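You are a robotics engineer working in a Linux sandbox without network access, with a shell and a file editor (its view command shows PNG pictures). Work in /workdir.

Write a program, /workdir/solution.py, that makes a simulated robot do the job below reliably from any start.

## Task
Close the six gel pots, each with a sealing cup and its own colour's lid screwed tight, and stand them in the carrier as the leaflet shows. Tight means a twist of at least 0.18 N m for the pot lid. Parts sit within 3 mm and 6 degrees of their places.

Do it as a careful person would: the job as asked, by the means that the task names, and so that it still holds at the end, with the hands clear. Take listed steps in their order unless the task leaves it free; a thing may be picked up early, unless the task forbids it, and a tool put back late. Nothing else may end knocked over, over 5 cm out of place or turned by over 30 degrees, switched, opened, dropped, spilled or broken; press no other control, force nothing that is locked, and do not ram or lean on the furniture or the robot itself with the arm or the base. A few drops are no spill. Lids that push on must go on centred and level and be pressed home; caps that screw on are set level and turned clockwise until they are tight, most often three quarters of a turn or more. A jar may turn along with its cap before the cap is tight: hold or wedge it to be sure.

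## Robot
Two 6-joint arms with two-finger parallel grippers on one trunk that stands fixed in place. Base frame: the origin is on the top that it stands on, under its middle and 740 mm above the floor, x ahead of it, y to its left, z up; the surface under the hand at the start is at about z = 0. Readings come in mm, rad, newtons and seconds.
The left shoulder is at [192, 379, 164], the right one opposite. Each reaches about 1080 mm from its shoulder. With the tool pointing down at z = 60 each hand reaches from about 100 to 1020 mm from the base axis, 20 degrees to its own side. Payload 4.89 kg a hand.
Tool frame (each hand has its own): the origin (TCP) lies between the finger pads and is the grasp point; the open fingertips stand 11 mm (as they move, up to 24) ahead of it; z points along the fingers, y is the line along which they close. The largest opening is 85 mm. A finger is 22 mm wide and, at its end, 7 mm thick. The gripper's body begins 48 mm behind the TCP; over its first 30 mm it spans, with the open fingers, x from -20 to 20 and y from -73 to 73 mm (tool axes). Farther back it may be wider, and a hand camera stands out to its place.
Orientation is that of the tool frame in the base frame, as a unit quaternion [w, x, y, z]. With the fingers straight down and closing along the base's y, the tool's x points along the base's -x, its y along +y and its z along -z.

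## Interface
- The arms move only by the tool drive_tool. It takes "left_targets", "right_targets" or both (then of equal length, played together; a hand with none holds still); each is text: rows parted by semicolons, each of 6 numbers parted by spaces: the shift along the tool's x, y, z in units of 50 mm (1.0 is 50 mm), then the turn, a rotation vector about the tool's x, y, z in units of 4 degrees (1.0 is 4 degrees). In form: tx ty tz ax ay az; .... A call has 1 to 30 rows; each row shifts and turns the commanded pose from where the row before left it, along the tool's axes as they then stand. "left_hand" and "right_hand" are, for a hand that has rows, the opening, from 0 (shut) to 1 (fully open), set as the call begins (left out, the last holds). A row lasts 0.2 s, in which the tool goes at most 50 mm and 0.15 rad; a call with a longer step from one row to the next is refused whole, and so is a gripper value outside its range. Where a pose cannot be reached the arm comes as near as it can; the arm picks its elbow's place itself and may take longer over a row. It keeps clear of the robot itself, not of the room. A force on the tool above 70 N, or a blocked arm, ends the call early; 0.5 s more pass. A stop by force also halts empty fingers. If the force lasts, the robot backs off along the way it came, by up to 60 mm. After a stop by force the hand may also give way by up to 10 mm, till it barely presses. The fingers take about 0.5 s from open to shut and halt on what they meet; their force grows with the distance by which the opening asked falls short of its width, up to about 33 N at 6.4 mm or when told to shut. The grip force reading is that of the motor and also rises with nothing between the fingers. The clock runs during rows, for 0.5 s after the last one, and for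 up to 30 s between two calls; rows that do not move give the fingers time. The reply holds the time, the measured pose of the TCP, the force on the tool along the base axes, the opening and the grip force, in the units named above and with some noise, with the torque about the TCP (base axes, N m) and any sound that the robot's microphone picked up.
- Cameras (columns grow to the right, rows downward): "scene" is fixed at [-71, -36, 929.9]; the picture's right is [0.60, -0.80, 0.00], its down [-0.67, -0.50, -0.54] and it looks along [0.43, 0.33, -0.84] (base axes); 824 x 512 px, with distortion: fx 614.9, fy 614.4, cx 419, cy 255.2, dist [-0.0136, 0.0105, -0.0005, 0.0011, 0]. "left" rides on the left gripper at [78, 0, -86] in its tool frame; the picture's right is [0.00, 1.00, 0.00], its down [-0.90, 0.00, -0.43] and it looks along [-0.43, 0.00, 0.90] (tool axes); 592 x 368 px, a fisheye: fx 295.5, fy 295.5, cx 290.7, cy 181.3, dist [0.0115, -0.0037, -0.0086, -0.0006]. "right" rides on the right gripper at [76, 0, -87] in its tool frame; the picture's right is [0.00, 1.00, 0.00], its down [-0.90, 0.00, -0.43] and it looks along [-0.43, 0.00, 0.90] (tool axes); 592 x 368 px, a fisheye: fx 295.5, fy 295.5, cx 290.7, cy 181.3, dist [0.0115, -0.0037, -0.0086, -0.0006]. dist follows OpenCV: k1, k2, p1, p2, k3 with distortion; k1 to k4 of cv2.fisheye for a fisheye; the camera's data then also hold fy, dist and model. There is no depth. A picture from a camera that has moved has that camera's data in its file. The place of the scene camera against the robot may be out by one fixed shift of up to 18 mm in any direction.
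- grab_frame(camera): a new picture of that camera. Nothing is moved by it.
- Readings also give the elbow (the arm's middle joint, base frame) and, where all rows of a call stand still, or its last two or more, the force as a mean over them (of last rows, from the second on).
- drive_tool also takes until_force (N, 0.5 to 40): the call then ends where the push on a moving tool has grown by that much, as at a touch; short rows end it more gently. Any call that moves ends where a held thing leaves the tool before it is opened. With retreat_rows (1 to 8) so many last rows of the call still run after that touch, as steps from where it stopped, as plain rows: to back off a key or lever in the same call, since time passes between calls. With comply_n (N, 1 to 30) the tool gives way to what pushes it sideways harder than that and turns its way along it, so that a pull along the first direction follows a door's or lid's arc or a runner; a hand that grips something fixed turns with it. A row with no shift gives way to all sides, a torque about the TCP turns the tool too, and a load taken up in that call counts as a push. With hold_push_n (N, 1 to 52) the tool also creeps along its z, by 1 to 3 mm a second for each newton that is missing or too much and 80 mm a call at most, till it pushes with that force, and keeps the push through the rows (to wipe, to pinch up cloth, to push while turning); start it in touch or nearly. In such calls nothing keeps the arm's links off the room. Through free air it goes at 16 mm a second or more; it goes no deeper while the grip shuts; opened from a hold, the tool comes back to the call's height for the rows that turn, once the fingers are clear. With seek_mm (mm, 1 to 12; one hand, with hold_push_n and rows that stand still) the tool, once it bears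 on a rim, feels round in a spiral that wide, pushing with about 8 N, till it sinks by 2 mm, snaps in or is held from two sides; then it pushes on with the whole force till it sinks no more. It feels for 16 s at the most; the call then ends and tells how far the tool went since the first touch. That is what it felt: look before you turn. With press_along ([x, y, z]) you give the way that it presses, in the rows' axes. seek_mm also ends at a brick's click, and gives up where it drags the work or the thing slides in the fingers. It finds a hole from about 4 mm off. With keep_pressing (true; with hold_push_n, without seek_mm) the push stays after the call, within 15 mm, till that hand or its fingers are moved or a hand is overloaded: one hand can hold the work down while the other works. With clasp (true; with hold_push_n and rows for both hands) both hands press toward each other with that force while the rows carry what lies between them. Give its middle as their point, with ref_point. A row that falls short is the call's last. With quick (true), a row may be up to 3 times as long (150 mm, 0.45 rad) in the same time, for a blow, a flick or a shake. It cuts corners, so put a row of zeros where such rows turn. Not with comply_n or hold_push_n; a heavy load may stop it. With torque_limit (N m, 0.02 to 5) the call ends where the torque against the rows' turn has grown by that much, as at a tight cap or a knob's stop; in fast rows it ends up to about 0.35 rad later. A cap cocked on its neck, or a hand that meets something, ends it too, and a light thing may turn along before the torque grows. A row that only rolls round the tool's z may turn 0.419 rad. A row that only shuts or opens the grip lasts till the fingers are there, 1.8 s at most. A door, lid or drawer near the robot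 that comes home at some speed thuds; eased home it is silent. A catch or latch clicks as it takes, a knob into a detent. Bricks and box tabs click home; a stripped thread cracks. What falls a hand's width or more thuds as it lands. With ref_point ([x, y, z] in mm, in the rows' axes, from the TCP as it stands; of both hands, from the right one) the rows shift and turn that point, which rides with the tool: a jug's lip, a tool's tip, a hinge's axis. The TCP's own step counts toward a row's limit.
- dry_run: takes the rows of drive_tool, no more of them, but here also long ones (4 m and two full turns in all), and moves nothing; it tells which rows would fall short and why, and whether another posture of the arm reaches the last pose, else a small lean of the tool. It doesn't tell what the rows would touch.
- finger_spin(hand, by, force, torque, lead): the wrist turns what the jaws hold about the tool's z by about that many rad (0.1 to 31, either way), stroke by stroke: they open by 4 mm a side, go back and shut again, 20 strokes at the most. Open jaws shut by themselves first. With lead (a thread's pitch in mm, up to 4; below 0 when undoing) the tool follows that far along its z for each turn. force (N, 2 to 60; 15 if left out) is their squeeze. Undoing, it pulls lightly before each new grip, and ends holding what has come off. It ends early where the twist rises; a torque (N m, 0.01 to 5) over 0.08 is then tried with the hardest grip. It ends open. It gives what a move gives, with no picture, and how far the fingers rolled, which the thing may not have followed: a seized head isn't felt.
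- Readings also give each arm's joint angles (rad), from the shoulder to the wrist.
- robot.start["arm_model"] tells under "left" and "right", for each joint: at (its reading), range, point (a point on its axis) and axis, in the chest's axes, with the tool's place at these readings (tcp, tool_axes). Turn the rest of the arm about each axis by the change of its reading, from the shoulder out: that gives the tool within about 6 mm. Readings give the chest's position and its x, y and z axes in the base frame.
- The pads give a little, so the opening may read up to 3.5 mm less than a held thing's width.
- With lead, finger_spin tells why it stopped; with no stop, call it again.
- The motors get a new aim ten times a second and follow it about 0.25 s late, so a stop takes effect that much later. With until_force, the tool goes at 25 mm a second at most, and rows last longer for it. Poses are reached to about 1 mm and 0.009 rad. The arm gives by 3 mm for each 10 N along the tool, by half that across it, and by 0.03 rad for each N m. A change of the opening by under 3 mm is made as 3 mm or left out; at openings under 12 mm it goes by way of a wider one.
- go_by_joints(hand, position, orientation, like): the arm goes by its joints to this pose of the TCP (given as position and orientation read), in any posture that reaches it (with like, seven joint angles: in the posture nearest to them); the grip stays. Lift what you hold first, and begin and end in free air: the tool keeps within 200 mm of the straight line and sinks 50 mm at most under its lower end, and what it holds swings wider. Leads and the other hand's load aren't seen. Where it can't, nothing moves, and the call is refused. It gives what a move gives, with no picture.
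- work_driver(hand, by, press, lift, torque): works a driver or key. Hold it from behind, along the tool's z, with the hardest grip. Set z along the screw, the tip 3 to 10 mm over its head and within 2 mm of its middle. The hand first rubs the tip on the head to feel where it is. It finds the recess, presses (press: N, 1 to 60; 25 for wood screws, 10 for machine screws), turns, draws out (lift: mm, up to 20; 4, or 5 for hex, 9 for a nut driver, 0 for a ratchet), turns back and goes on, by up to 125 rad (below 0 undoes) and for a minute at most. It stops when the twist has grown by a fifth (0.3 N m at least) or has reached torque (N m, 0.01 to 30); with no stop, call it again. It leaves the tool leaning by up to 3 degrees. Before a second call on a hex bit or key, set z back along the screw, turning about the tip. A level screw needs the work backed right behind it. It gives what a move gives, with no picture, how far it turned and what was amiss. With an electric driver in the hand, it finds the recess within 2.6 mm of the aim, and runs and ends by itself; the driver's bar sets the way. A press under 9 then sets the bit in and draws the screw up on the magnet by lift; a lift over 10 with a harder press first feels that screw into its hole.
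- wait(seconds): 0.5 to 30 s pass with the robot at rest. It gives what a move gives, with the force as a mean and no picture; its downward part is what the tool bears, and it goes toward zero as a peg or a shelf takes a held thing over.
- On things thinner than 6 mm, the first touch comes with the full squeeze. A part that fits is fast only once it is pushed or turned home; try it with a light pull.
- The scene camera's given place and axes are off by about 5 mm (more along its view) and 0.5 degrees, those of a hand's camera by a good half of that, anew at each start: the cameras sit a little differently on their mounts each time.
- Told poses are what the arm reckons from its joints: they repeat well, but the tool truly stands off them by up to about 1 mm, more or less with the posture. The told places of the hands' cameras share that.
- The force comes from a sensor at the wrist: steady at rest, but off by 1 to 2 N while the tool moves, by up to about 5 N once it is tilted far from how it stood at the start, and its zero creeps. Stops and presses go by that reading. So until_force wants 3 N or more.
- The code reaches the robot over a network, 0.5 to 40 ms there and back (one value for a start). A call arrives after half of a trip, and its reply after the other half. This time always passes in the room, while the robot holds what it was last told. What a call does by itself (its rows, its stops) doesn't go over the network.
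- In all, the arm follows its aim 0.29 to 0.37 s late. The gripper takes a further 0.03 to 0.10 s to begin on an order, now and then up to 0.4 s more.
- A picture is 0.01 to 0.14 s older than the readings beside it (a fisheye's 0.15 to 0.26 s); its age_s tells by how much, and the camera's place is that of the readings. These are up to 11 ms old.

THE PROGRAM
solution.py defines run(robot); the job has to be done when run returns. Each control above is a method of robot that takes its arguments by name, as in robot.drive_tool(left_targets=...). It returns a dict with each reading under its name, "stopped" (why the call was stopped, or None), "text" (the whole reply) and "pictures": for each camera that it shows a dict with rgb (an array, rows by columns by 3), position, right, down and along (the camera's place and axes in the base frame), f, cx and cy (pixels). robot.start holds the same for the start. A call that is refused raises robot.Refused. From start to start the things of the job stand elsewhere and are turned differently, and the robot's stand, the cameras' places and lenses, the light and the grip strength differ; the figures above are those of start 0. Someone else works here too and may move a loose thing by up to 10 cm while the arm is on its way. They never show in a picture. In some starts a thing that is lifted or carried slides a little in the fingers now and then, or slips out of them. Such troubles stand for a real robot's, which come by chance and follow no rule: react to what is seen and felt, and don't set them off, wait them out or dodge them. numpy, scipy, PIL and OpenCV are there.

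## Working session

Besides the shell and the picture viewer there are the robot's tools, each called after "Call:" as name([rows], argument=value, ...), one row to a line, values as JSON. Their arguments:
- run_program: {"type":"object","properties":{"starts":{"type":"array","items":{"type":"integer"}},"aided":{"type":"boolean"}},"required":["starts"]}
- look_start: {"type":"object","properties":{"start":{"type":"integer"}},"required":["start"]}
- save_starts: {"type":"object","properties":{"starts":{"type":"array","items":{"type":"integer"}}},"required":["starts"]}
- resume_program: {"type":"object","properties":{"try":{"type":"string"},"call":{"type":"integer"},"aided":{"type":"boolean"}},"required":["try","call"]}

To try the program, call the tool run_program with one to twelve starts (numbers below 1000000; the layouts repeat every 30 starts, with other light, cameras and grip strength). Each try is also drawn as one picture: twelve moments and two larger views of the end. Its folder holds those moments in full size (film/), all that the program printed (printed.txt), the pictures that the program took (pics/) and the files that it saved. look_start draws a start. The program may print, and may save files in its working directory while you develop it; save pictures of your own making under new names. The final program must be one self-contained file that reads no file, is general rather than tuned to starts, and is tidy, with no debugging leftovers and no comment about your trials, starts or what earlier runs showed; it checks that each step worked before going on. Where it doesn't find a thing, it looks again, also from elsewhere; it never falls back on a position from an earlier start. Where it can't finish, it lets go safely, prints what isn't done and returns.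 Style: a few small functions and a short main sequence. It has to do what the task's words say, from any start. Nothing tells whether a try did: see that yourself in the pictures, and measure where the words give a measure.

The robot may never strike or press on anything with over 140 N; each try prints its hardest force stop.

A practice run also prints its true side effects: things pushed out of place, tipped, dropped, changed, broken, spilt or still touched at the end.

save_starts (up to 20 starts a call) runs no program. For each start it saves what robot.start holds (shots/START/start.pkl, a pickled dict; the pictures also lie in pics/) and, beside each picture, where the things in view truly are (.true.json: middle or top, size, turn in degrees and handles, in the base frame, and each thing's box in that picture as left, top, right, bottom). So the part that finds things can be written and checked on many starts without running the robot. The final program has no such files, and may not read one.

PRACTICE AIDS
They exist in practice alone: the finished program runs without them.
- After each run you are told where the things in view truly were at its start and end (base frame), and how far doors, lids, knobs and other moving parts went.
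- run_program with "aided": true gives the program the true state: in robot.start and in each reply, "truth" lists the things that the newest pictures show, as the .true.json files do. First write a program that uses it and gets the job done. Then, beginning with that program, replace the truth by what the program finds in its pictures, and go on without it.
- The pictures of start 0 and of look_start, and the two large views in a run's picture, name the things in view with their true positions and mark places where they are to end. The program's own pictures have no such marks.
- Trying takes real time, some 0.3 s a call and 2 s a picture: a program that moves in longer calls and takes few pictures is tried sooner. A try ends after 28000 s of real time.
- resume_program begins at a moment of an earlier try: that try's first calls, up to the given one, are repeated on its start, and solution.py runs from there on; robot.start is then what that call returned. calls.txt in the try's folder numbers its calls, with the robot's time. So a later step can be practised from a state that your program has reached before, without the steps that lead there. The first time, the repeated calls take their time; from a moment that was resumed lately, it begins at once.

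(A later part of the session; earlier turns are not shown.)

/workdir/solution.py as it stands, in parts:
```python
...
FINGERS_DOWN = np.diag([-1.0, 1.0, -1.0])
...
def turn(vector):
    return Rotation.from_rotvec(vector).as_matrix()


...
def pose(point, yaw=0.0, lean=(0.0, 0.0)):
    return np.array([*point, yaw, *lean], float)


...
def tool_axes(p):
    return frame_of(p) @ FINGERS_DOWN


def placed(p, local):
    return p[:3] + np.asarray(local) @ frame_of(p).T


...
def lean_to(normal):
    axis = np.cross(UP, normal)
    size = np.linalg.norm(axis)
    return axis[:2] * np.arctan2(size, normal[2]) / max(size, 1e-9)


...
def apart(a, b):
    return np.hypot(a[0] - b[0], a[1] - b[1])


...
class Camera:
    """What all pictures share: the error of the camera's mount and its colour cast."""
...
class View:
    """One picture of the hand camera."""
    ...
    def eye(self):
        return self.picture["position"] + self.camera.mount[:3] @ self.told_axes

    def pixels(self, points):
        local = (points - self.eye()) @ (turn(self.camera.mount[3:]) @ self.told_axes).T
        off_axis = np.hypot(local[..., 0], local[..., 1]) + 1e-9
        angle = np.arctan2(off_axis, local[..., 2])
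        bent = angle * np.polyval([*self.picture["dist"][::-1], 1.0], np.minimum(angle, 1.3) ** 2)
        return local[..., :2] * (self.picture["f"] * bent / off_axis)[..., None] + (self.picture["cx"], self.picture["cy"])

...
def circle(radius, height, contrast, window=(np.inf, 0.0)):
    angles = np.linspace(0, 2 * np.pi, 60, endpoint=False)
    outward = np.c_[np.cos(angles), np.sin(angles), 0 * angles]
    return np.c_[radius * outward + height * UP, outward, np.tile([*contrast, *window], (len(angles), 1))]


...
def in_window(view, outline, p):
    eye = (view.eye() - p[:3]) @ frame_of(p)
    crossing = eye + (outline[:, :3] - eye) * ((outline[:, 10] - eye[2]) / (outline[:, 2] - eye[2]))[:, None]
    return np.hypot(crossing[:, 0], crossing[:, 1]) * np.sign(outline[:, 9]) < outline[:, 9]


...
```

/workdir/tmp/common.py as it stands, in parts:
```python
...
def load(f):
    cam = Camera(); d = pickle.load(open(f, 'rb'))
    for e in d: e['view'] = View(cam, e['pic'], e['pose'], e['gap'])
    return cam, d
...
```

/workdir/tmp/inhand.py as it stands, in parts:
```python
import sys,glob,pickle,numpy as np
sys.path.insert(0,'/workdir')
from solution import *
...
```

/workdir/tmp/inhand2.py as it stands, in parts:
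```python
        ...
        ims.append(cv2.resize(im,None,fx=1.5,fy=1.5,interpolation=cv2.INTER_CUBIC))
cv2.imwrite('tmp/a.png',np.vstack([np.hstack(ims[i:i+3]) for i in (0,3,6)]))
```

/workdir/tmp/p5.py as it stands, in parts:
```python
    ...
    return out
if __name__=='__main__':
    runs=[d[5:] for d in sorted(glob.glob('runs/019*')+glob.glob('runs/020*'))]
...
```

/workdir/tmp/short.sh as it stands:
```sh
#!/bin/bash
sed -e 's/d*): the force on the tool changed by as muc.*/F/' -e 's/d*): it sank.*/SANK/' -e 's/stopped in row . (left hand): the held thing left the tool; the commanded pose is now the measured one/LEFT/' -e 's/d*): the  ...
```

```bash
cd /workdir && cat > tmp/pics.py <<'EOF'
import sys,glob,pickle,json,os
sys.path.insert(0,'/workdir')
from solution import *
np.set_printoptions(precision=2,suppress=True,linewidth=200)
def run_views(run):
    R=pickle.load(open(f'runs/{run}/held.pkl','rb')); r=R[len(R)//2]
    cam=Camera(); cam.mount=r['mount'].copy(); cam.gains=r['gains']
    pic=r['pic']; A0=np.array([pic[n] for n in ('right','down','along')],float); T0=tool_axes(r['pose'])
    loc=(np.array(pic['position'])-r['pose'][:3])@T0; rel=A0@T0
    out={}
    for f in sorted(glob.glob(f'runs/{run}/pics/*_left.json'),key=lambda f:int(os.path.basename(f).split('_')[0])):
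        if 'true' in f: continue
        j=json.load(open(f)); j['rgb']=cv2.imread(f[:-4]+'png')[...,::-1].copy(); j['position']=np.array(j['position'])
        A=np.array([j[n] for n in ('right','down','along')],float); T=np.linalg.inv(A)@rel
        T=Rotation.from_matrix(T).as_matrix(); lean=lean_to(-T[:,2]); up=turn([*lean,0]).T@T@FINGERS_DOWN
        p=pose(j['position']-T@loc,np.arctan2(up[1,0],up[0,0]),lean)
        v=View(cam,j,p,85 if p[2]>120 else 60); v.pose=p; out[int(os.path.basename(f).split('_')[0])]=v
    return cam,out
def overlay(view,p,outline,size=116,zoom=2.25):
    c=view.pixels(placed(p,outline[:,:3])); m=c.mean(0); ok=in_window(view,outline,p)
    im=cv2.getRectSubPix(view.picture['rgb'],(size,size),(float(m[0]),float(m[1])))
    im=cv2.resize(im,None,fx=zoom,fy=zoom,interpolation=cv2.INTER_CUBIC)[...,::-1].copy()
    for u in ((c-m+size/2)*zoom-.5)[ok]: cv2.circle(im,(int(round(u[0])),int(round(u[1]))),0,(255,0,0),2)
    return im
def sheet(ims,cols,name='tmp/a.png'):
    ims=list(ims)
    while len(ims)%cols: ims.append(np.zeros_like(ims[0]))
    cv2.imwrite(name,np.vstack([np.hstack(ims[i:i+cols]) for i in range(0,len(ims),cols)]))
def near(V,xy,r=130,zmax=200):
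    return ' '.join('%d:%s'%(k,np.round(v.pose[:3]).astype(int).tolist()) for k,v in V.items() if apart(v.pose,xy)<r and v.pose[2]<zmax).replace(', ',',')
if __name__=='__main__':
    cam,V=run_views(sys.argv[1]); print(near(V,(float(sys.argv[2]),float(sys.argv[3]))))
EOF
python tmp/pics.py 023_start12 295 -83; python tmp/pics.py 023_start29 290 513; python tmp/pics.py 023_start6 330 531;  python tmp/pics.py 023_start35 330 0; grep -B1 -A6 "missed \[" runs/023_start35/log.txt | bash tmp/short.sh;  grep "^grasp" runs/023_start19/log.txt | grep lid | bash tmp/short.sh; grep -h "^grasp" runs/02[23]_*/log.txt | grep -E "\]t([3-9]|[1-9][0-9])" | bash tmp/short.sh
```

```text
672:[294,-35,150] 674:[213,-72,150] 677:[295,-84,82] 684:[335,-15,150] 686:[253,-53,150] 690:[296,-103,73]
35:[323,514,151] 37:[339,427,150] 41:[376,481,93] 61:[399,517,151] 87:[319,574,149] 89:[353,490,151] 92:[376,551,94] 111:[396,578,150] 138:[355,575,150] 258:[255,619,151] 260:[308,547,150] 263:[288,588,85] 331:[267,577,139] 333:[310,496,139] 386:[269,576,141] 388:[310,496,140] 405:[264,583,138] 408:[306,503,139] 411:[255,512,84] 421:[316,524,150] 423:[343,437,151] 426:[342,510,84]
35:[323,517,150] 37:[340,428,150] 41:[376,483,93] 62:[399,518,151] 87:[319,574,150] 90:[353,491,150] 93:[376,551,93] 113:[316,635,150] 116:[365,558,149] 119:[376,621,93] 137:[389,640,148] 140:[432,559,149] 295:[329,594,140] 297:[367,512,139] 302:[282,541,138] 305:[229,540,83] 316:[300,554,150] 318:[338,472,150] 321:[299,531,84] 351:[285,611,151] 354:[332,535,150] 357:[348,597,83] 390:[290,602,150] 404:[264,619,149] 406:[314,544,150] 409:[331,598,84]
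204:[303,118,84] 272:[287,28,150] 274:[206,-10,150] 277:[266,-31,85] 451:[310,119,150] 454:[373,119,82] 503:[385,111,150] 552:[379,113,150] 554:[309,55,150] 557:[373,50,82] 620:[398,37,150] 623:[456,29,82] 670:[360,-3,151] 672:[285,-48,151] 675:[345,-68,81] 686:[371,69,150] 688:[297,17,150] 691:[351,1,83] 698:[343,50,150] 700:[268,-1,150] 704:[382,26,151] 707:[430,11,81] 754:[403,-63,151] 769:[400,10,150] 772:[456,2,82]
grasp peach lid [351.8 1.4 8. ] [0. 0.] att [0. 0. 0.] 1.0 lid[353. 1. 15.]
 missed [-0.4 -0.6 0.2] 0.0 
SETBACK the fingers missed the peach lid [351.2 1.6 77.2] 63.2
SETBACK the peach lid isn't where it was [267.9 -1.1 149.9] 85.2
grasp peach lid [430.1 11.2 8. ] [0. 0.] att [0. 0. 0.] 1.0 lid[432. 11. 15.]
 in hand [-0.1 -0.1 0.3] 1.0 true lid[380. 379. 87.] [378.2 378.8 87. ] 52.0
 seen 2 peach 1 [335.4 380. ] -hole [-0.1 1. ] 1.0 pot[336. 380. 32.] cup[337. 380. 47.]
 lowered [ 0.1 -0.2 8.9] [ 0. -0.4 0.2] ): the force on the too
grasp lime lid [486.7 132. 8. ] [0. 0.] att [0. 0. 0.] 1.0 lid[487. 132. 15.]
grasp plum lid [375.2 119.5 8. ] [0. 0.] att [-45. 0. 0.] 0.97 
grasp lime lid [375.2 50.1 8. ] [0. 0.] att [0. 0. 0.] 1.0 lid[375. 50. 15.]
grasp peach lid [445.7 20. 8. ] [0. 0.] att [0. 0. 0.] 1.0 lid[446. 20. 15.]
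grasp peach lid [352.7 -58.4 8. ] [0. 0.] att [0. 0. 0.] 1.0 lid[353. -58. 15.]
grasp plum lid [529.3 -40.6 6. ] [ 2.2 13.7] att [-7.5 0. 0. ] 1.0 
grasp plum lid [458.3 0.9 8. ] [0. 0.] att [0. 0. 0.] 1.0 
grasp peach pot [526.5 473.5 6.3] [-0.2 14.1] att [0. 0. 0.] 0.98 pot[531. 473. 24.]t16
grasp white cup [301.8 -61.4 6.7] [21.4 -0.6] att [90. 0. 0.] 1.0 cup[302. -64. 11.]t22
grasp plum pot [530. 583.6 6.3] [ 0.1 13.2] att [0. 0. 0.] 1.0 pot[534. 583. 23.]t14
grasp peach lid [456.3 -66.5 6.5] [14.7 0.3] att [90. 0. 0.] 1.0 lid[456. -69. 13.]t14
grasp white cup [274.4 -62.7 7.4] [22.3 0.1] att [90. 0. 0.] 1.0 cup[275. -63. 11.]t23
grasp peach lid [336.4 -73.7 5.7] [11.9 0.2] att [90. 0. 0.] 1.0 lid[335. -77. 11.]t11
grasp lime pot [536.6 625.2 4. ] [ 0.2 11. ] att [0. 0. 0.] 0.9 pot[539. 626. 22.]t12
grasp plum pot [371.5 666. 7.1] [-14.9 -0.4] att [-90. 0. 0.] 0.89 pot[371. 672. 24.]t15
grasp white cup [269.7 667.8 6. ] [-17.5 0.1] att [90. 0. 0.] 1.0 cup[269. 669. 9.]t17
grasp peach lid [291.2 -79.6 5.4] [8.2 0.2] att [82.5 0. 0. ] 0.97 lid[292. -79. 11.]t10
grasp peach pot [527.6 575.4 5.7] [ 0.2 13.2] att [0. 0. 0.] 0.98 pot[532. 574. 23.]t15
grasp peach lid [267.6 -74.8 5.3] [10.8 -0.3] att [-90. 0. 0.] 0.99 lid[268. -77. 11.]t11
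grasp lime pot [533.4 592.8 4.9] [-0.1 12. ] att [0. 0. 0.] 0.98 pot[536. 593. 23.]t13
grasp lime lid [293.2 -74.8 5.5] [11.7 0.2] att [-82.5 0. 0. ] 1.0 lid[292. -76. 11.]t11
grasp peach lid [295.3 -83.3 8. ] [0. 0.] att [0. 0. 0.] 1.0 lid[294. -83. 11.]t9
grasp white cup [198.4 143. 7.3] [ 0.2 -22.7] att [0. 0. 0.] 1.0 cup[197. 143. 11.]t23
grasp lime lid [302.3 -80.3 4.5] [10.8 1.4] att [90. 0. 0.] 0.92 lid[302. -82. 11.]t10
grasp white cup [299.5 -73.1 5.1] [14.1 0.7] att [90. 0. 0.] 1.0 cup[301. -73. 9.]t15
grasp lime pot [484.7 671.4 6.2] [-12.6 0. ] att [-90. 0. 0.] 0.91 pot[486. 675. 23.]t13
grasp white cup [243.1 -71.8 6.2] [14.3 4.7] att [90. 0. 0.] 1.0 cup[244. -72. 9.]t15
grasp plum lid [505.6 -64.6 5.5] [12.7 4. ] att [-67.5 0. 0. ] 1.0 lid[506. -66. 12.]t12
grasp peach lid [305.2 -81.4 4.8] [10.6 0.5] att [82.5 0. 0. ] 0.97 lid[304. -83. 11.]t10
grasp plum pot [354.6 668.2 6.6] [-14.3 0.4] att [-90. 0. 0.] 0.93 pot[355. 672. 23.]t15
grasp white cup [282.1 674.2 4.2] [-13.8 -0.1] att [-90. 0. 0.] 1.0 cup[282. 674. 9.]t14
grasp peach lid [306.9 -77.9 5.4] [11. 1.2] att [90. 0. 0.] 0.97 lid[306. -79. 11.]t10
grasp peach lid [340.8 -78.7 5.2] [11.1 -0.2] att [-90. 0. 0.] 1.0 lid[339. -80. 11.]t10
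grasp lime pot [534.8 619.8 5.9] [ 0.1 11. ] att [0. 0. 0.] 0.96 pot[540. 620. 22.]t12
grasp white cup [197.5 483.7 7.2] [ 0. -22.7] att [-5.2 2.2 24.9] 1.0 cup[197. 484. 11.]t23
grasp peach lid [528.2 28.2 6.3] [ 0.3 13.4] att [0. 0. 0.] 0.99 lid[531. 28. 12.]t13
grasp peach lid [346.1 -64.1 6.1] [14.4 -0.3] att [-90. 0. 0.] 1.0 lid[347. -66. 13.]t15
grasp white cup [286.2 665.5 6.3] [-19.5 0.2] att [-90. 0. 0.] 1.0 cup[286. 666. 10.]t20
grasp plum lid [524.6 -17.3 6.9] [ 1.2 16.2] att [-7.5 0. 0. ] 0.97 lid[526. -17. 13.]t16
```

```bash
cd /workdir && ls && wc -l src/* && cat build.py && cat src/a_head.py src/b_vision.py
```

```text
build.py
pics
runs
shots
solution.py
src
src_v1
src_v2
start0
tmp
  116 src/a_head.py
  161 src/b_vision.py
  138 src/c_find.py
  125 src/d_hand.py
  208 src/e_pick.py
  209 src/f_job.py
   16 src/z_debug.txt
  973 total
import glob,sys
text=''.join(open(f).read() for f in sorted(glob.glob('/workdir/src/[a-y]_*.py')))
if 'final' in sys.argv: text=''.join(l for l in text.splitlines(True) if '# DEBUG' not in l)
else: text+=open('/workdir/src/z_debug.txt').read()
compile(text,'solution','exec'); open('/workdir/solution.py','w').write(text); print(len(text.splitlines()),'lines')
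"""Stand six gel pots in their carrier, press a sealing cup into each and screw its lid tight.

The left arm does the work, guided by its hand camera. Lengths are in mm and angles in rad.
A pose is (x, y, z, yaw, lean about x, lean about y) in the base frame; a part's pose is that of its foot.
"""
from contextlib import suppress
from dataclasses import dataclass, field
from itertools import permutations

import cv2
import numpy as np
from scipy.ndimage import gaussian_filter1d, maximum_filter
from scipy.optimize import least_squares
from scipy.spatial.transform import Rotation


@dataclass(frozen=True)
class Kind:
    name: str
    radius: float
    height: float
    seat: float  # of its foot over the floor of the carrier's hole, when it is home
    caught: float  # if it stops higher than this over its seat, it rests on the rim
    tip_height: float  # of the fingertips over its foot, when gripped
    squeeze: float  # the opening asked for the grip


POT = Kind("pot", radius=25.0, height=36.0, seat=0.0, caught=5.5, tip_height=14.0, squeeze=0.0)
CUP = Kind("cup", radius=23.0, height=8.0, seat=29.0, caught=6.7, tip_height=4.0, squeeze=42.5)
LID = Kind("lid", radius=26.0, height=13.0, seat=27.5, caught=5.8, tip_height=3.0, squeeze=0.0)
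STACK = (POT, CUP, LID)  # in the leaflet's order

# Circles of the pot, as radius and height.
POT_MOUTH, POT_RIM, POT_GEL = (21.0, 36.0), (22.8, 36.0), (22.7, 24.0)
CUP_RECESS, HOLE_RADIUS, LID_PITCH = 19.0, 26.2, 3.0
MAT_TOP, CARRIER_TOP, HOLE_FLOOR = 8.0, 24.0, 14.0
CARRIER_HALF, LABEL_HALF, LABEL_X, HOLE_XS, PITCH = (87.0, 122.0), (8.0, 30.0), -74.0, (46.0, -32.0), 78.0

# Hue ranges in degrees, and the weights of red, green and blue that set a colour off from what lies around it.
HUES = {"lime": (60, 130), "plum": (245, 315), "peach": (-25, 14)}
TINTS = {"lime": (-0.65, 1.15, -0.5), "plum": (0.0, -1.0, 1.0), "peach": (1.0, -1.8, 0.8)}
WOOD = np.array([0.7, 0.0, -0.7])

WORK_X, WORK_Y = (100.0, 720.0), (-340.0, 900.0)
TRAVEL_HEIGHT, LANE_X = 106.0, 465.0
LEVEL = 0.06  # the greatest tilt that counts as none
WRIST_SPAN, TWIST_STEP = 2.7, 0.14
PATIENCE = 20  # setbacks in a row

UP = np.array([0.0, 0.0, 1.0])
FINGERS_DOWN = np.diag([-1.0, 1.0, -1.0])
STILL = np.zeros(6)


class Setback(Exception):
    """A step didn't work this time."""


class Unfinished(Exception):
    """A step can't be done."""


# ---------------------------------------------------------------- geometry

def turn(vector):
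    return Rotation.from_rotvec(vector).as_matrix()


def wrap(angle):
    return (angle + np.pi) % (2 * np.pi) - np.pi


def pose(point, yaw=0.0, lean=(0.0, 0.0)):
    return np.array([*point, yaw, *lean], float)


def frame_of(p):
    return turn([p[4], p[5], 0.0]) @ turn(p[3] * UP)


def tool_axes(p):
    return frame_of(p) @ FINGERS_DOWN


def placed(p, local):
    return p[:3] + np.asarray(local) @ frame_of(p).T


def shifted(p, shift):
    """The pose moved along its own axes."""
    return np.r_[placed(p, shift), p[3:]]


def raised(p, height):
    return np.r_[p[:3] + height * UP, p[3:]]


def lean_to(normal):
    axis = np.cross(UP, normal)
    size = np.linalg.norm(axis)
    return axis[:2] * np.arctan2(size, normal[2]) / max(size, 1e-9)


def tilt_of(p):
    return np.hypot(p[4], p[5])


def apart(a, b):
    return np.hypot(a[0] - b[0], a[1] - b[1])


def tip_length(gap):
    """How far the fingertips stand ahead of the TCP at this opening."""
    return np.interp(gap, [0, 15, 30, 46, 50, 60, 70, 85], [24.2, 24.6, 23.8, 22.0, 21.2, 19.3, 16.5, 11.1])


# ---------------------------------------------------------------- vision

class Camera:
    """What all pictures share: the error of the camera's mount and its colour cast."""

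    def __init__(self):
        self.mount = np.zeros(6)
        self.gains = np.ones(3, np.float32)


class View:
    """One picture of the hand camera."""

    def __init__(self, camera, picture, hand_pose, gap):
        self.camera, self.picture = camera, picture
        self.rgb = cv2.GaussianBlur(picture["rgb"].astype(np.float32), (0, 0), 0.6)
        self.told_axes = np.array([picture[name] for name in ("right", "down", "along")], float)
        self.free = self.clear_of_fingers(hand_pose, gap)

    def clear_of_fingers(self, hand_pose, gap):
        free = np.pad(np.ones(np.subtract(self.rgb.shape[:2], 6), np.float32), 3)
        tip, half = tip_length(gap), gap / 2
        pad = [(x, y, z) for x in (-13, 13) for y in (half - 1.5, half + 11) for z in (tip + 2, tip - 50)]
        links = [(x, y, z) for x in (-20, 20) for y, z in ((half + 2, tip - 40), (half + 22, tip - 38), (half, -60), (75, -60))]
        for corners in (pad, links):
            for side in (-1, 1):
                outline = self.pixels(hand_pose[:3] + np.multiply(corners, (1, side, 1)) @ tool_axes(hand_pose).T)
                cv2.fillConvexPoly(free, cv2.convexHull(outline.astype(np.int32)), 0.0)
        return free

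    def eye(self):
        return self.picture["position"] + self.camera.mount[:3] @ self.told_axes

    def pixels(self, points):
        local = (points - self.eye()) @ (turn(self.camera.mount[3:]) @ self.told_axes).T
        off_axis = np.hypot(local[..., 0], local[..., 1]) + 1e-9
        angle = np.arctan2(off_axis, local[..., 2])
        bent = angle * np.polyval([*self.picture["dist"][::-1], 1.0], np.minimum(angle, 1.3) ** 2)
        return local[..., :2] * (self.picture["f"] * bent / off_axis)[..., None] + (self.picture["cx"], self.picture["cy"])

    def sample(self, points):
        """The colours at a table of points, and which of them are in sight."""
        at = self.pixels(points).astype(np.float32)
        rgb = cv2.remap(self.rgb, at, None, cv2.INTER_LINEAR)
        return rgb * self.camera.gains, (cv2.remap(self.free, at, None, cv2.INTER_NEAREST) > 0) & (rgb.max(-1) > 8)

    def sees(self, point):
        return self.sample(point + 15 * np.array([[(1, 0, 0), (-1, 0, 0), (0, 1, 0), (0, -1, 0)]]))[1].all()


# An outline is a table of edge points. Its columns: the place, the outward direction, the colour weights that
# fall off outward, and the radius and height of a circle that the line of sight has to pass:
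# inside of it, or outside where the radius is below zero.

def circle(radius, height, contrast, window=(np.inf, 0.0)):
    angles = np.linspace(0, 2 * np.pi, 60, endpoint=False)
    outward = np.c_[np.cos(angles), np.sin(angles), 0 * angles]
    return np.c_[radius * outward + height * UP, outward, np.tile([*contrast, *window], (len(angles), 1))]


def rectangle(centre, half, contrast, step):
    rows = []
    for outward in np.array([(1, 0, 0), (0, 1, 0), (-1, 0, 0), (0, -1, 0)]):
        along = np.cross(UP, outward)
        depth, width = np.abs(outward[:2]) @ half, np.abs(along[:2]) @ half - 3
        for offset in np.linspace(-width, width, int(2 * width / step) + 1):
            rows.append([*(centre + depth * outward + offset * along), *outward, *contrast, np.inf, 0.0])
    return np.array(rows)


def part_outline(kind, colour, gleam=0.4):
    if kind is CUP:
        return np.vstack([circle(CUP.radius, CUP.height, (0.0, 0.3, 0.7)), circle(CUP_RECESS, CUP.height, (-0.3, -0.4, -0.3))])
    if kind is LID:
        return np.vstack([circle(LID.radius, height, TINTS[colour], (-LID.radius, LID.height - height)) for height in (0.0, LID.height)])
    contrast = np.add(TINTS[colour], gleam)
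    return np.vstack([circle(*POT_MOUTH, contrast, POT_GEL), circle(*POT_GEL, contrast, POT_MOUTH)])


def carrier_outline(colours):
    labels = [rectangle((LABEL_X, PITCH * (i - 1), 0.7), LABEL_HALF, TINTS[colour], 3) for i, colour in enumerate(colours)]
    return np.vstack([rectangle((0, 0, 0), CARRIER_HALF, WOOD, 5), *labels])


def top_outline(stage, colour):
    """What shows at a hole that holds so many parts of the stack, seen from the robot's side; its origin is the hole's floor."""
    if stage == 0:
        return circle(HOLE_RADIUS, CARRIER_TOP - HOLE_FLOOR - 2, (-0.5, -0.4, -0.1))
    kind = STACK[stage - 1]
    if kind is POT:
        rim = circle(*POT_RIM, -WOOD)
        return rim[rim[:, 0] > -2]
    outline = part_outline(kind, colour)
    outline[:, [2, 10]] += kind.seat
    return outline


def in_window(view, outline, p):
    eye = (view.eye() - p[:3]) @ frame_of(p)
    crossing = eye + (outline[:, :3] - eye) * ((outline[:, 10] - eye[2]) / (outline[:, 2] - eye[2]))[:, None]
    return np.hypot(crossing[:, 0], crossing[:, 1]) * np.sign(outline[:, 9]) < outline[:, 9]


def slide_onto(views, outline, start, reach, heights=(0.0,)):
    """The start pose, shifted to where the outline has the most contrast."""
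    steps = np.linspace(-reach, reach, 2 * int(reach / 1.8) + 1)
    shifts = np.array([(x, y, z) for x in steps for y in steps for z in heights])
    score = np.zeros(len(shifts))
    for view in views:
        rows = outline[in_window(view, outline, start)][::2]
        if len(rows) == 0:
            continue
        points, outward = placed(start, rows[:, :3]) + shifts[:, None], rows[:, 3:6] @ frame_of(start).T
        (inner, free_in), (outer, free_out) = view.sample(points - 1.3 * outward), view.sample(points + 1.3 * outward)
        fall = ((inner - outer) * rows[:, 6:9]).sum(2) / (inner.mean(2) + outer.mean(2) + 10)
        score += (np.clip(fall, -0.05, 0.15) * (free_in & free_out)).sum(1)
    return np.r_[start[:3] + shifts[score.argmax()], start[3:]]


def find_edges(view, outline, p, reach):
    """Search across the outline: which points have an edge, its pixel and normal, and how many are in sight."""
    points, outward = placed(p, outline[:, :3]), outline[:, 3:6] @ frame_of(p).T
    steps = np.arange(-reach - 0.5, reach + 0.6, 0.25)
    rgb, free = view.sample(points[:, None] + outward[:, None] * steps[:, None])
    in_sight = free.all(1) & in_window(view, outline, p)
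    fall = -4 * gaussian_filter1d((rgb * outline[:, None, 6:9]).sum(2), 1.2, axis=1, order=1, mode="nearest")
    peaks = (fall[:, 1:-1] > fall[:, :-2]) & (fall[:, 1:-1] >= fall[:, 2:])
    best = 1 + np.argmax(peaks * fall[:, 1:-1] * (1 - 0.5 * (steps[1:-1] / steps[-1]) ** 2), axis=1)
    before, peak, after = (fall[np.arange(len(best)), best + i] for i in (-1, 0, 1))
    found = in_sight & (peak > before) & (peak >= after) & (peak > 0.025 * rgb.mean((1, 2)))
    offset = steps[best] + 0.125 * (before - after) / np.minimum(before - 2 * peak + after, -1e-6)
    edge = (points + outward * offset[:, None])[found]
    seen = view.pixels(edge)
    along = view.pixels(edge + np.cross(frame_of(p)[:, 2], outward[found])) - seen
    return found, seen, along[:, ::-1] * (1, -1) / np.linalg.norm(along, axis=1, keepdims=True), in_sight.sum()


def fit(views, outline, start, spread, reaches=(3.0, 2.0, 1.25), mount_spread=STILL, slack=0.9):
    """Lay the outline on its edges in all views; the spreads tell how far pose and camera mount may give.

    Returns the pose and the share of the outline in sight that lies on an edge.
    """
    camera = views[0].camera
    first, spreads = np.r_[start, camera.mount], np.r_[spread, mount_spread]
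    basis = np.diag(spreads)[spreads > 0]
    amounts = np.zeros(len(basis))

    def misses(trial):
        p, camera.mount = np.split(first + trial @ basis, 2)
        points = placed(p, outline[:, :3])
        return np.concatenate([((view.pixels(points[found]) - seen) * normal).sum(1)
                               for view, (found, seen, normal, _) in zip(views, edges)])

    for reach in reaches:
        edges = [find_edges(view, outline, start + amounts @ basis[:, :6], reach) for view in views]
        amounts = least_squares(lambda trial: np.r_[misses(trial), trial], amounts, loss="soft_l1", f_scale=0.25 * reach,
                                ftol=1e-4).x
    in_sight = max(sum(edge[3] for edge in edges), 30)
    return start + amounts @ basis[:, :6], np.sum(np.abs(misses(amounts)) < slack) / in_sight
```

```bash
cd /workdir && cat src/c_find.py src/d_hand.py
```

```text
@dataclass
class Part:
    kind: Kind
    colour: str
    pose: np.ndarray

    def __str__(self):
        return f"{self.colour} {self.kind.name}"


@dataclass
class Carrier:
    pose: np.ndarray
    colours: list  # of the labels, along the carrier's y

    def hole(self, row, colour):
        return placed(self.pose, (HOLE_XS[row], PITCH * (self.colours.index(colour) - 1), HOLE_FLOOR - CARRIER_TOP))

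    def distance(self, points):
        """From its outline, seen from above; below zero inside."""
        beyond = np.abs((points - self.pose[:3]) @ frame_of(self.pose))[..., :2] - CARRIER_HALF
        return np.linalg.norm(np.maximum(beyond, 0), axis=-1) + np.minimum(beyond.max(-1), 0)


class Plan:
    """The views laid together on the work top: maps of where each colour is, and of how pale it is."""

    CELL = 2.0

    def __init__(self, views, height):
        self.points = np.stack(np.meshgrid(np.arange(*WORK_X, self.CELL), np.arange(*WORK_Y, self.CELL), height, indexing="ij"), -1)[:, :, 0]
        total, sums = 1e-9, 0.0
        for view in views:
            rgb, free = view.sample(self.points)
            hue, saturation, _ = cv2.split(cv2.cvtColor(rgb, cv2.COLOR_RGB2HSV))
            layers = [((hue - low) % 360 < high - low) & (saturation > 0.2) for low, high in HUES.values()]
            glare = rgb.min(2) > 190
            weight = free * np.where(glare, 0.1, 1.0) * (100 / np.linalg.norm(self.points - view.eye(), axis=2)) ** 6
            total, sums = total + weight, sums + weight * np.array([*layers, np.log(rgb.min(2) + 10), *np.moveaxis(rgb, 2, 0)])
        self.seen = total > 1e-5
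        self.maps = dict(zip([*HUES, "white", "red", "green", "blue"], (sums / total).astype(np.float32)))

    def grey(self):
        """The colour of the mat, as the greater part of what is dull in the picture."""
        rgb = np.stack([self.maps[name][self.seen] for name in ("red", "green", "blue")], 1)
        return np.median(rgb[rgb.min(1) > 0.72 * rgb.max(1)], axis=0)

    def mean_round(self, name, inner, outer):
        cells = np.arange(-20, 21) * self.CELL
        radius = np.hypot(cells[:, None], cells)
        ring = ((radius >= inner) & (radius < outer)).astype(np.float32)
        seen = self.seen.astype(np.float32)
        return cv2.filter2D(self.maps[name] * seen, -1, ring) / (cv2.filter2D(seen, -1, ring) + 0.05 * ring.sum())

    def discs(self, name, least):
        score = (self.mean_round(name, 0, 21) - self.mean_round(name, 29, 35)) * self.seen
        return self.points[(score == maximum_filter(score, 15)) & (score > least)]

    def labels(self, colour):
        mask = cv2.morphologyEx((self.maps[colour] > 0.4).astype(np.uint8), cv2.MORPH_CLOSE, np.ones((3, 3)))
        for contour in cv2.findContours(mask, cv2.RETR_EXTERNAL, cv2.CHAIN_APPROX_SIMPLE)[0]:
            (column, row), size, _ = cv2.minAreaRect(contour)
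            if np.all(np.abs(np.sort(size) * self.CELL - np.multiply(LABEL_HALF, 2)) < 12):
                yield colour, self.points[round(row), round(column)]


def find_carrier(views):
    """The carrier, from its row of three coloured labels and its outline; None if it isn't seen."""
    plan = Plan(views, CARRIER_TOP)
    labels = [label for colour in HUES for label in plan.labels(colour)]
    best, best_share = None, 0.5
    for first, middle, last in permutations(labels, 3):
        span = last[1] - first[1]
        colours = [first[0], middle[0], last[0]]
        if len(set(colours)) == 3 and abs(np.hypot(*span[:2]) - 2 * PITCH) < 15 and apart(first[1] + span / 2, middle[1]) < 10:
            start = shifted(pose(middle[1], np.arctan2(-span[0], span[1])), (-LABEL_X, 0, 0))
            p, share = fit(views, carrier_outline(colours), start, (20, 20, 0, 0.2, 0, 0), (8, 5, 3, 2), slack=2.5)
            if share > best_share:
                best, best_share = Carrier(p, colours), share
    return best


def measure(views, kind, colour, near):
    """The pose of a part that rests about here, and how well its outline fits.

    It stands level on the mat or on the table, or tilted over the mat's edge.
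    """
    outline, face = part_outline(kind, colour), kind.height * UP
    slope = 0.36 if kind is CUP else 0.23
    rests = [(MAT_TOP, (0, 0)), (0.0, (0, 0))] + [(6.0, lean) for lean in ((slope, 0), (-slope, 0), (0, slope), (0, -slope))]
    best, best_share, best_merit = None, 0.0, -1.0
    for height, lean in rests:
        start = slide_onto(views, outline, shifted(pose(np.r_[near[:2], height] + face, 0.0, lean), -face), 9.0)
        spread = (10, 10, 1.0, 0, 0.1, 0.1) if any(lean) else (10, 10, 0.3, 0, 0, 0)
        p, share = fit(views, outline, start, spread, (3, 2, 1.25))
        merit = share - (0.1 if any(lean) else 0.0)
        if merit > best_merit:
            best, best_share, best_merit = p, share, merit
        if share > 0.88 or height == 0 and best_share < 0.3:
            break
    if tilt_of(best) < LEVEL:
        best = pose((*placed(best, face)[:2], MAT_TOP * (best[2] > MAT_TOP / 2)))
    return best, best_share


def has_lettering(views, p):
    """Whether a pale line of print runs across the middle of the face, as on a lid."""
    strips = np.array([[(x, y, LID.height) for x in np.linspace(-11, 11, 12)] for y in (0, -7, 7)])
    points = np.concatenate([placed(np.r_[p[:3], yaw, p[4:]], strips) for yaw in np.arange(0, np.pi, 0.15)])
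    paler = []
    for view in views:
        rgb, _ = view.sample(points)
        pale = np.median(rgb.min(2) / (rgb.max(2) + 1), axis=1).reshape(-1, 3)
        paler.append(pale[:, 0] - pale[:, 1:].max(1))
    return np.median(paler, axis=0).max() > 0.035


def identify(views, colour, point):
    """The part that makes this patch of colour, or None."""
    views = sorted((view for view in views if view.sees(point)), key=lambda view: np.linalg.norm(view.eye() - point))[:3]
    for kind in ((LID, POT) if colour in HUES else (CUP,)) if views else ():
        p, share = measure(views, kind, colour, point)
        if (share > 0.8 and has_lettering(views, p)) if kind is LID else share > 0.58:
            return Part(kind, colour, p)
    return None


def find_parts(views, carrier, around=(0.0, 0.0), radius=np.inf):
    """The loose parts in sight that aren't in the carrier."""
    plan = Plan(views, 18.0)
    parts = []
    for colour, least in (*((colour, 0.47) for colour in HUES), ("white", 0.22)):
        for point in plan.discs(colour, least):
            if apart(point, around) < radius and carrier.distance(point) > 0 and all(apart(point, part.pose) > 35 for part in parts):
                parts += filter(None, [identify(views, colour, point)])
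    return parts


# ---------------------------------------------------------------- motion

@dataclass
class Load:
    """A part in the fingers."""
    part: Part
    offset: np.ndarray  # of its foot from the TCP, in the hand's upright axes
    lean: np.ndarray  # of the tool, at which the part is level


class Hand:
    """One arm with its gripper and camera, its load and its latest readings."""

    def __init__(self, robot, side):
        self.robot, self.side, self.camera, self.load = robot, side, Camera(), None
        self.base = np.array(robot.start["arm_model"][side]["point"][0][:2], float) + robot.start["chest position"][:2]
        self.read(robot.start)

    def read(self, reply):
        def reading(name):
            return np.array(reply[f"{self.side}_{name}"], float)

        self.stopped = reply.get("stopped") or ""
        self.gap, self.force, self.joints = float(reading("finger_gap")), reading("ft_force"), reading("joint angles")
        axes = Rotation.from_quat(np.roll(reading("orientation"), -1)).as_matrix()
        lean = lean_to(-axes[:, 2])
        upright = turn([*lean, 0.0]).T @ axes @ FINGERS_DOWN
        wound = self.joints[-1] - self.joints[0]
        self.pose = pose(reading("position"), wound + wrap(np.arctan2(upright[1, 0], upright[0, 0]) - wound), lean)
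        self.reply = reply  # DEBUG
        self.truth = reply.get("truth") or []  # DEBUG
        sounds(reply)  # DEBUG

    def holds(self, kind):
        return max(2 * kind.radius - 4, kind.squeeze + 1) < self.gap < 2 * kind.radius + 3

    def polar(self, point):
        """Distance and bearing of a point from the arm's base."""
        x, y = point[:2] - self.base
        return np.hypot(x, y), np.arctan2(y, x)

    def at_polar(self, distance, bearing):
        return self.base + distance * np.array([np.cos(bearing), np.sin(bearing)])

    def inward(self):
        return (self.base - self.pose[:2]) / apart(self.base, self.pose)

    def between(self, a, b, shares):
        """Poses from a to b, on a way that bends round the arm's base."""
        return [np.r_[self.at_polar(*np.multiply(self.polar(a), 1 - share) + np.multiply(self.polar(b), share)),
                      (a + share * (b - a))[2:]] for share in shares]

    def rows(self, stops, step, swing=0.14):
        """Steps in the tool's own axes that lead through these poses."""
        rows, last = [], self.pose
        for stop in stops:
            length = 8 * np.linalg.norm(np.diff(self.between(last, stop, np.linspace(0, 1, 9)), axis=0)[:, :3], axis=1).max()
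            angle = abs(stop[3] - last[3]) + np.linalg.norm(stop[4:] - last[4:])
            way = self.between(last, stop, np.linspace(0, 1, 2 + int(max(length / step, angle / swing))))
            for a, b in zip(way, way[1:]):
                back = tool_axes(a).T
                rows.append(np.r_[back @ (b[:3] - a[:3]), Rotation.from_matrix(back @ tool_axes(b)).as_rotvec()])
            last = stop
        return rows

    def targets(self, rows):
        units = np.repeat([50.0, np.radians(4)], 3)
        return {f"{self.side}_targets": "; ".join(" ".join(f"{value:.5f}" for value in row / units) for row in rows)}

    def drive(self, rows, gap=None, **options):
        if gap is not None:
            options[f"{self.side}_hand"] = gap / 85
        for first in range(0, len(rows), 30):
            self.read(self.robot.drive_tool(**self.targets(rows[first:first + 30]), **options))
            if self.stopped and not options and (self.load or "left the tool" not in self.stopped): log("  !stop", self.stopped[:110], self.pose[:3], self.gap)  # DEBUG
            if self.stopped:
                break

    def move(self, *stops, gap=None, step=40.0):
        self.drive(self.rows(stops, step) + [STILL], gap)
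        if self.load and not self.holds(self.load.part.kind):
            raise Setback(f"the {self.load.part} slipped out of the fingers")
        if self.stopped and np.linalg.norm(self.pose[:3] - stops[-1][:3]) > 5:
            raise Setback(f"the arm {self.stopped}")

    def feel(self, goal, force=4.0, step=2.0):
        """Move slowly to the goal, or as far as a touch."""
        self.drive(self.rows([goal], step), until_force=force)

    def nudge(self, shift):
        """Shift the commanded pose, which under load isn't the measured one."""
        self.drive([np.r_[shift @ tool_axes(self.pose), 0, 0, 0], STILL, STILL])

    def press(self, force, rest):
        """Bear down till the reading is this much over rest, making up for the arm's bending outward under the load."""
        for _ in range(10):
            felt = self.force - rest
            if felt[2] > force - 2 or self.stopped and felt[2] > 3:
                break
            down = np.clip((force - felt[2]) / 3.3, 1.0, 3.5)
            self.nudge(np.r_[0.15 * felt[:2] + 0.17 * down * self.inward(), -down])

    def set_gap(self, gap):
        self.drive([STILL], gap)

    def back_off(self, distance=45.0):
        self.move(shifted(self.pose, (0, 0, 12)), shifted(self.pose, (0, 0, distance)), step=15.0)

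    def travel(self, goal, gap=None):
        """Go to the goal over the tops of the parts, keeping to the robot's side of the leaflet."""
        stops = [raised(p, max(TRAVEL_HEIGHT - p[2], 0)) for p in (self.pose, goal)]
        if apart(*stops) > 130:
            stops[1:1] = [np.r_[LANE_X, stop[1:]] for stop in stops if stop[0] > LANE_X]
        self.move(*stops, goal, gap=gap)

    def reaches(self, *stops):
        return "fall short" not in self.robot.dry_run(**self.targets(self.rows(stops, 110.0, 0.6)))["text"]

    def look_from(self, p, gap=None):
        self.travel(p, gap)
        reply = self.robot.grab_frame(camera=self.side)
        self.truth = reply.get("truth") or []  # DEBUG
        return View(self.camera, reply["pictures"][self.side], self.pose, self.gap)
```

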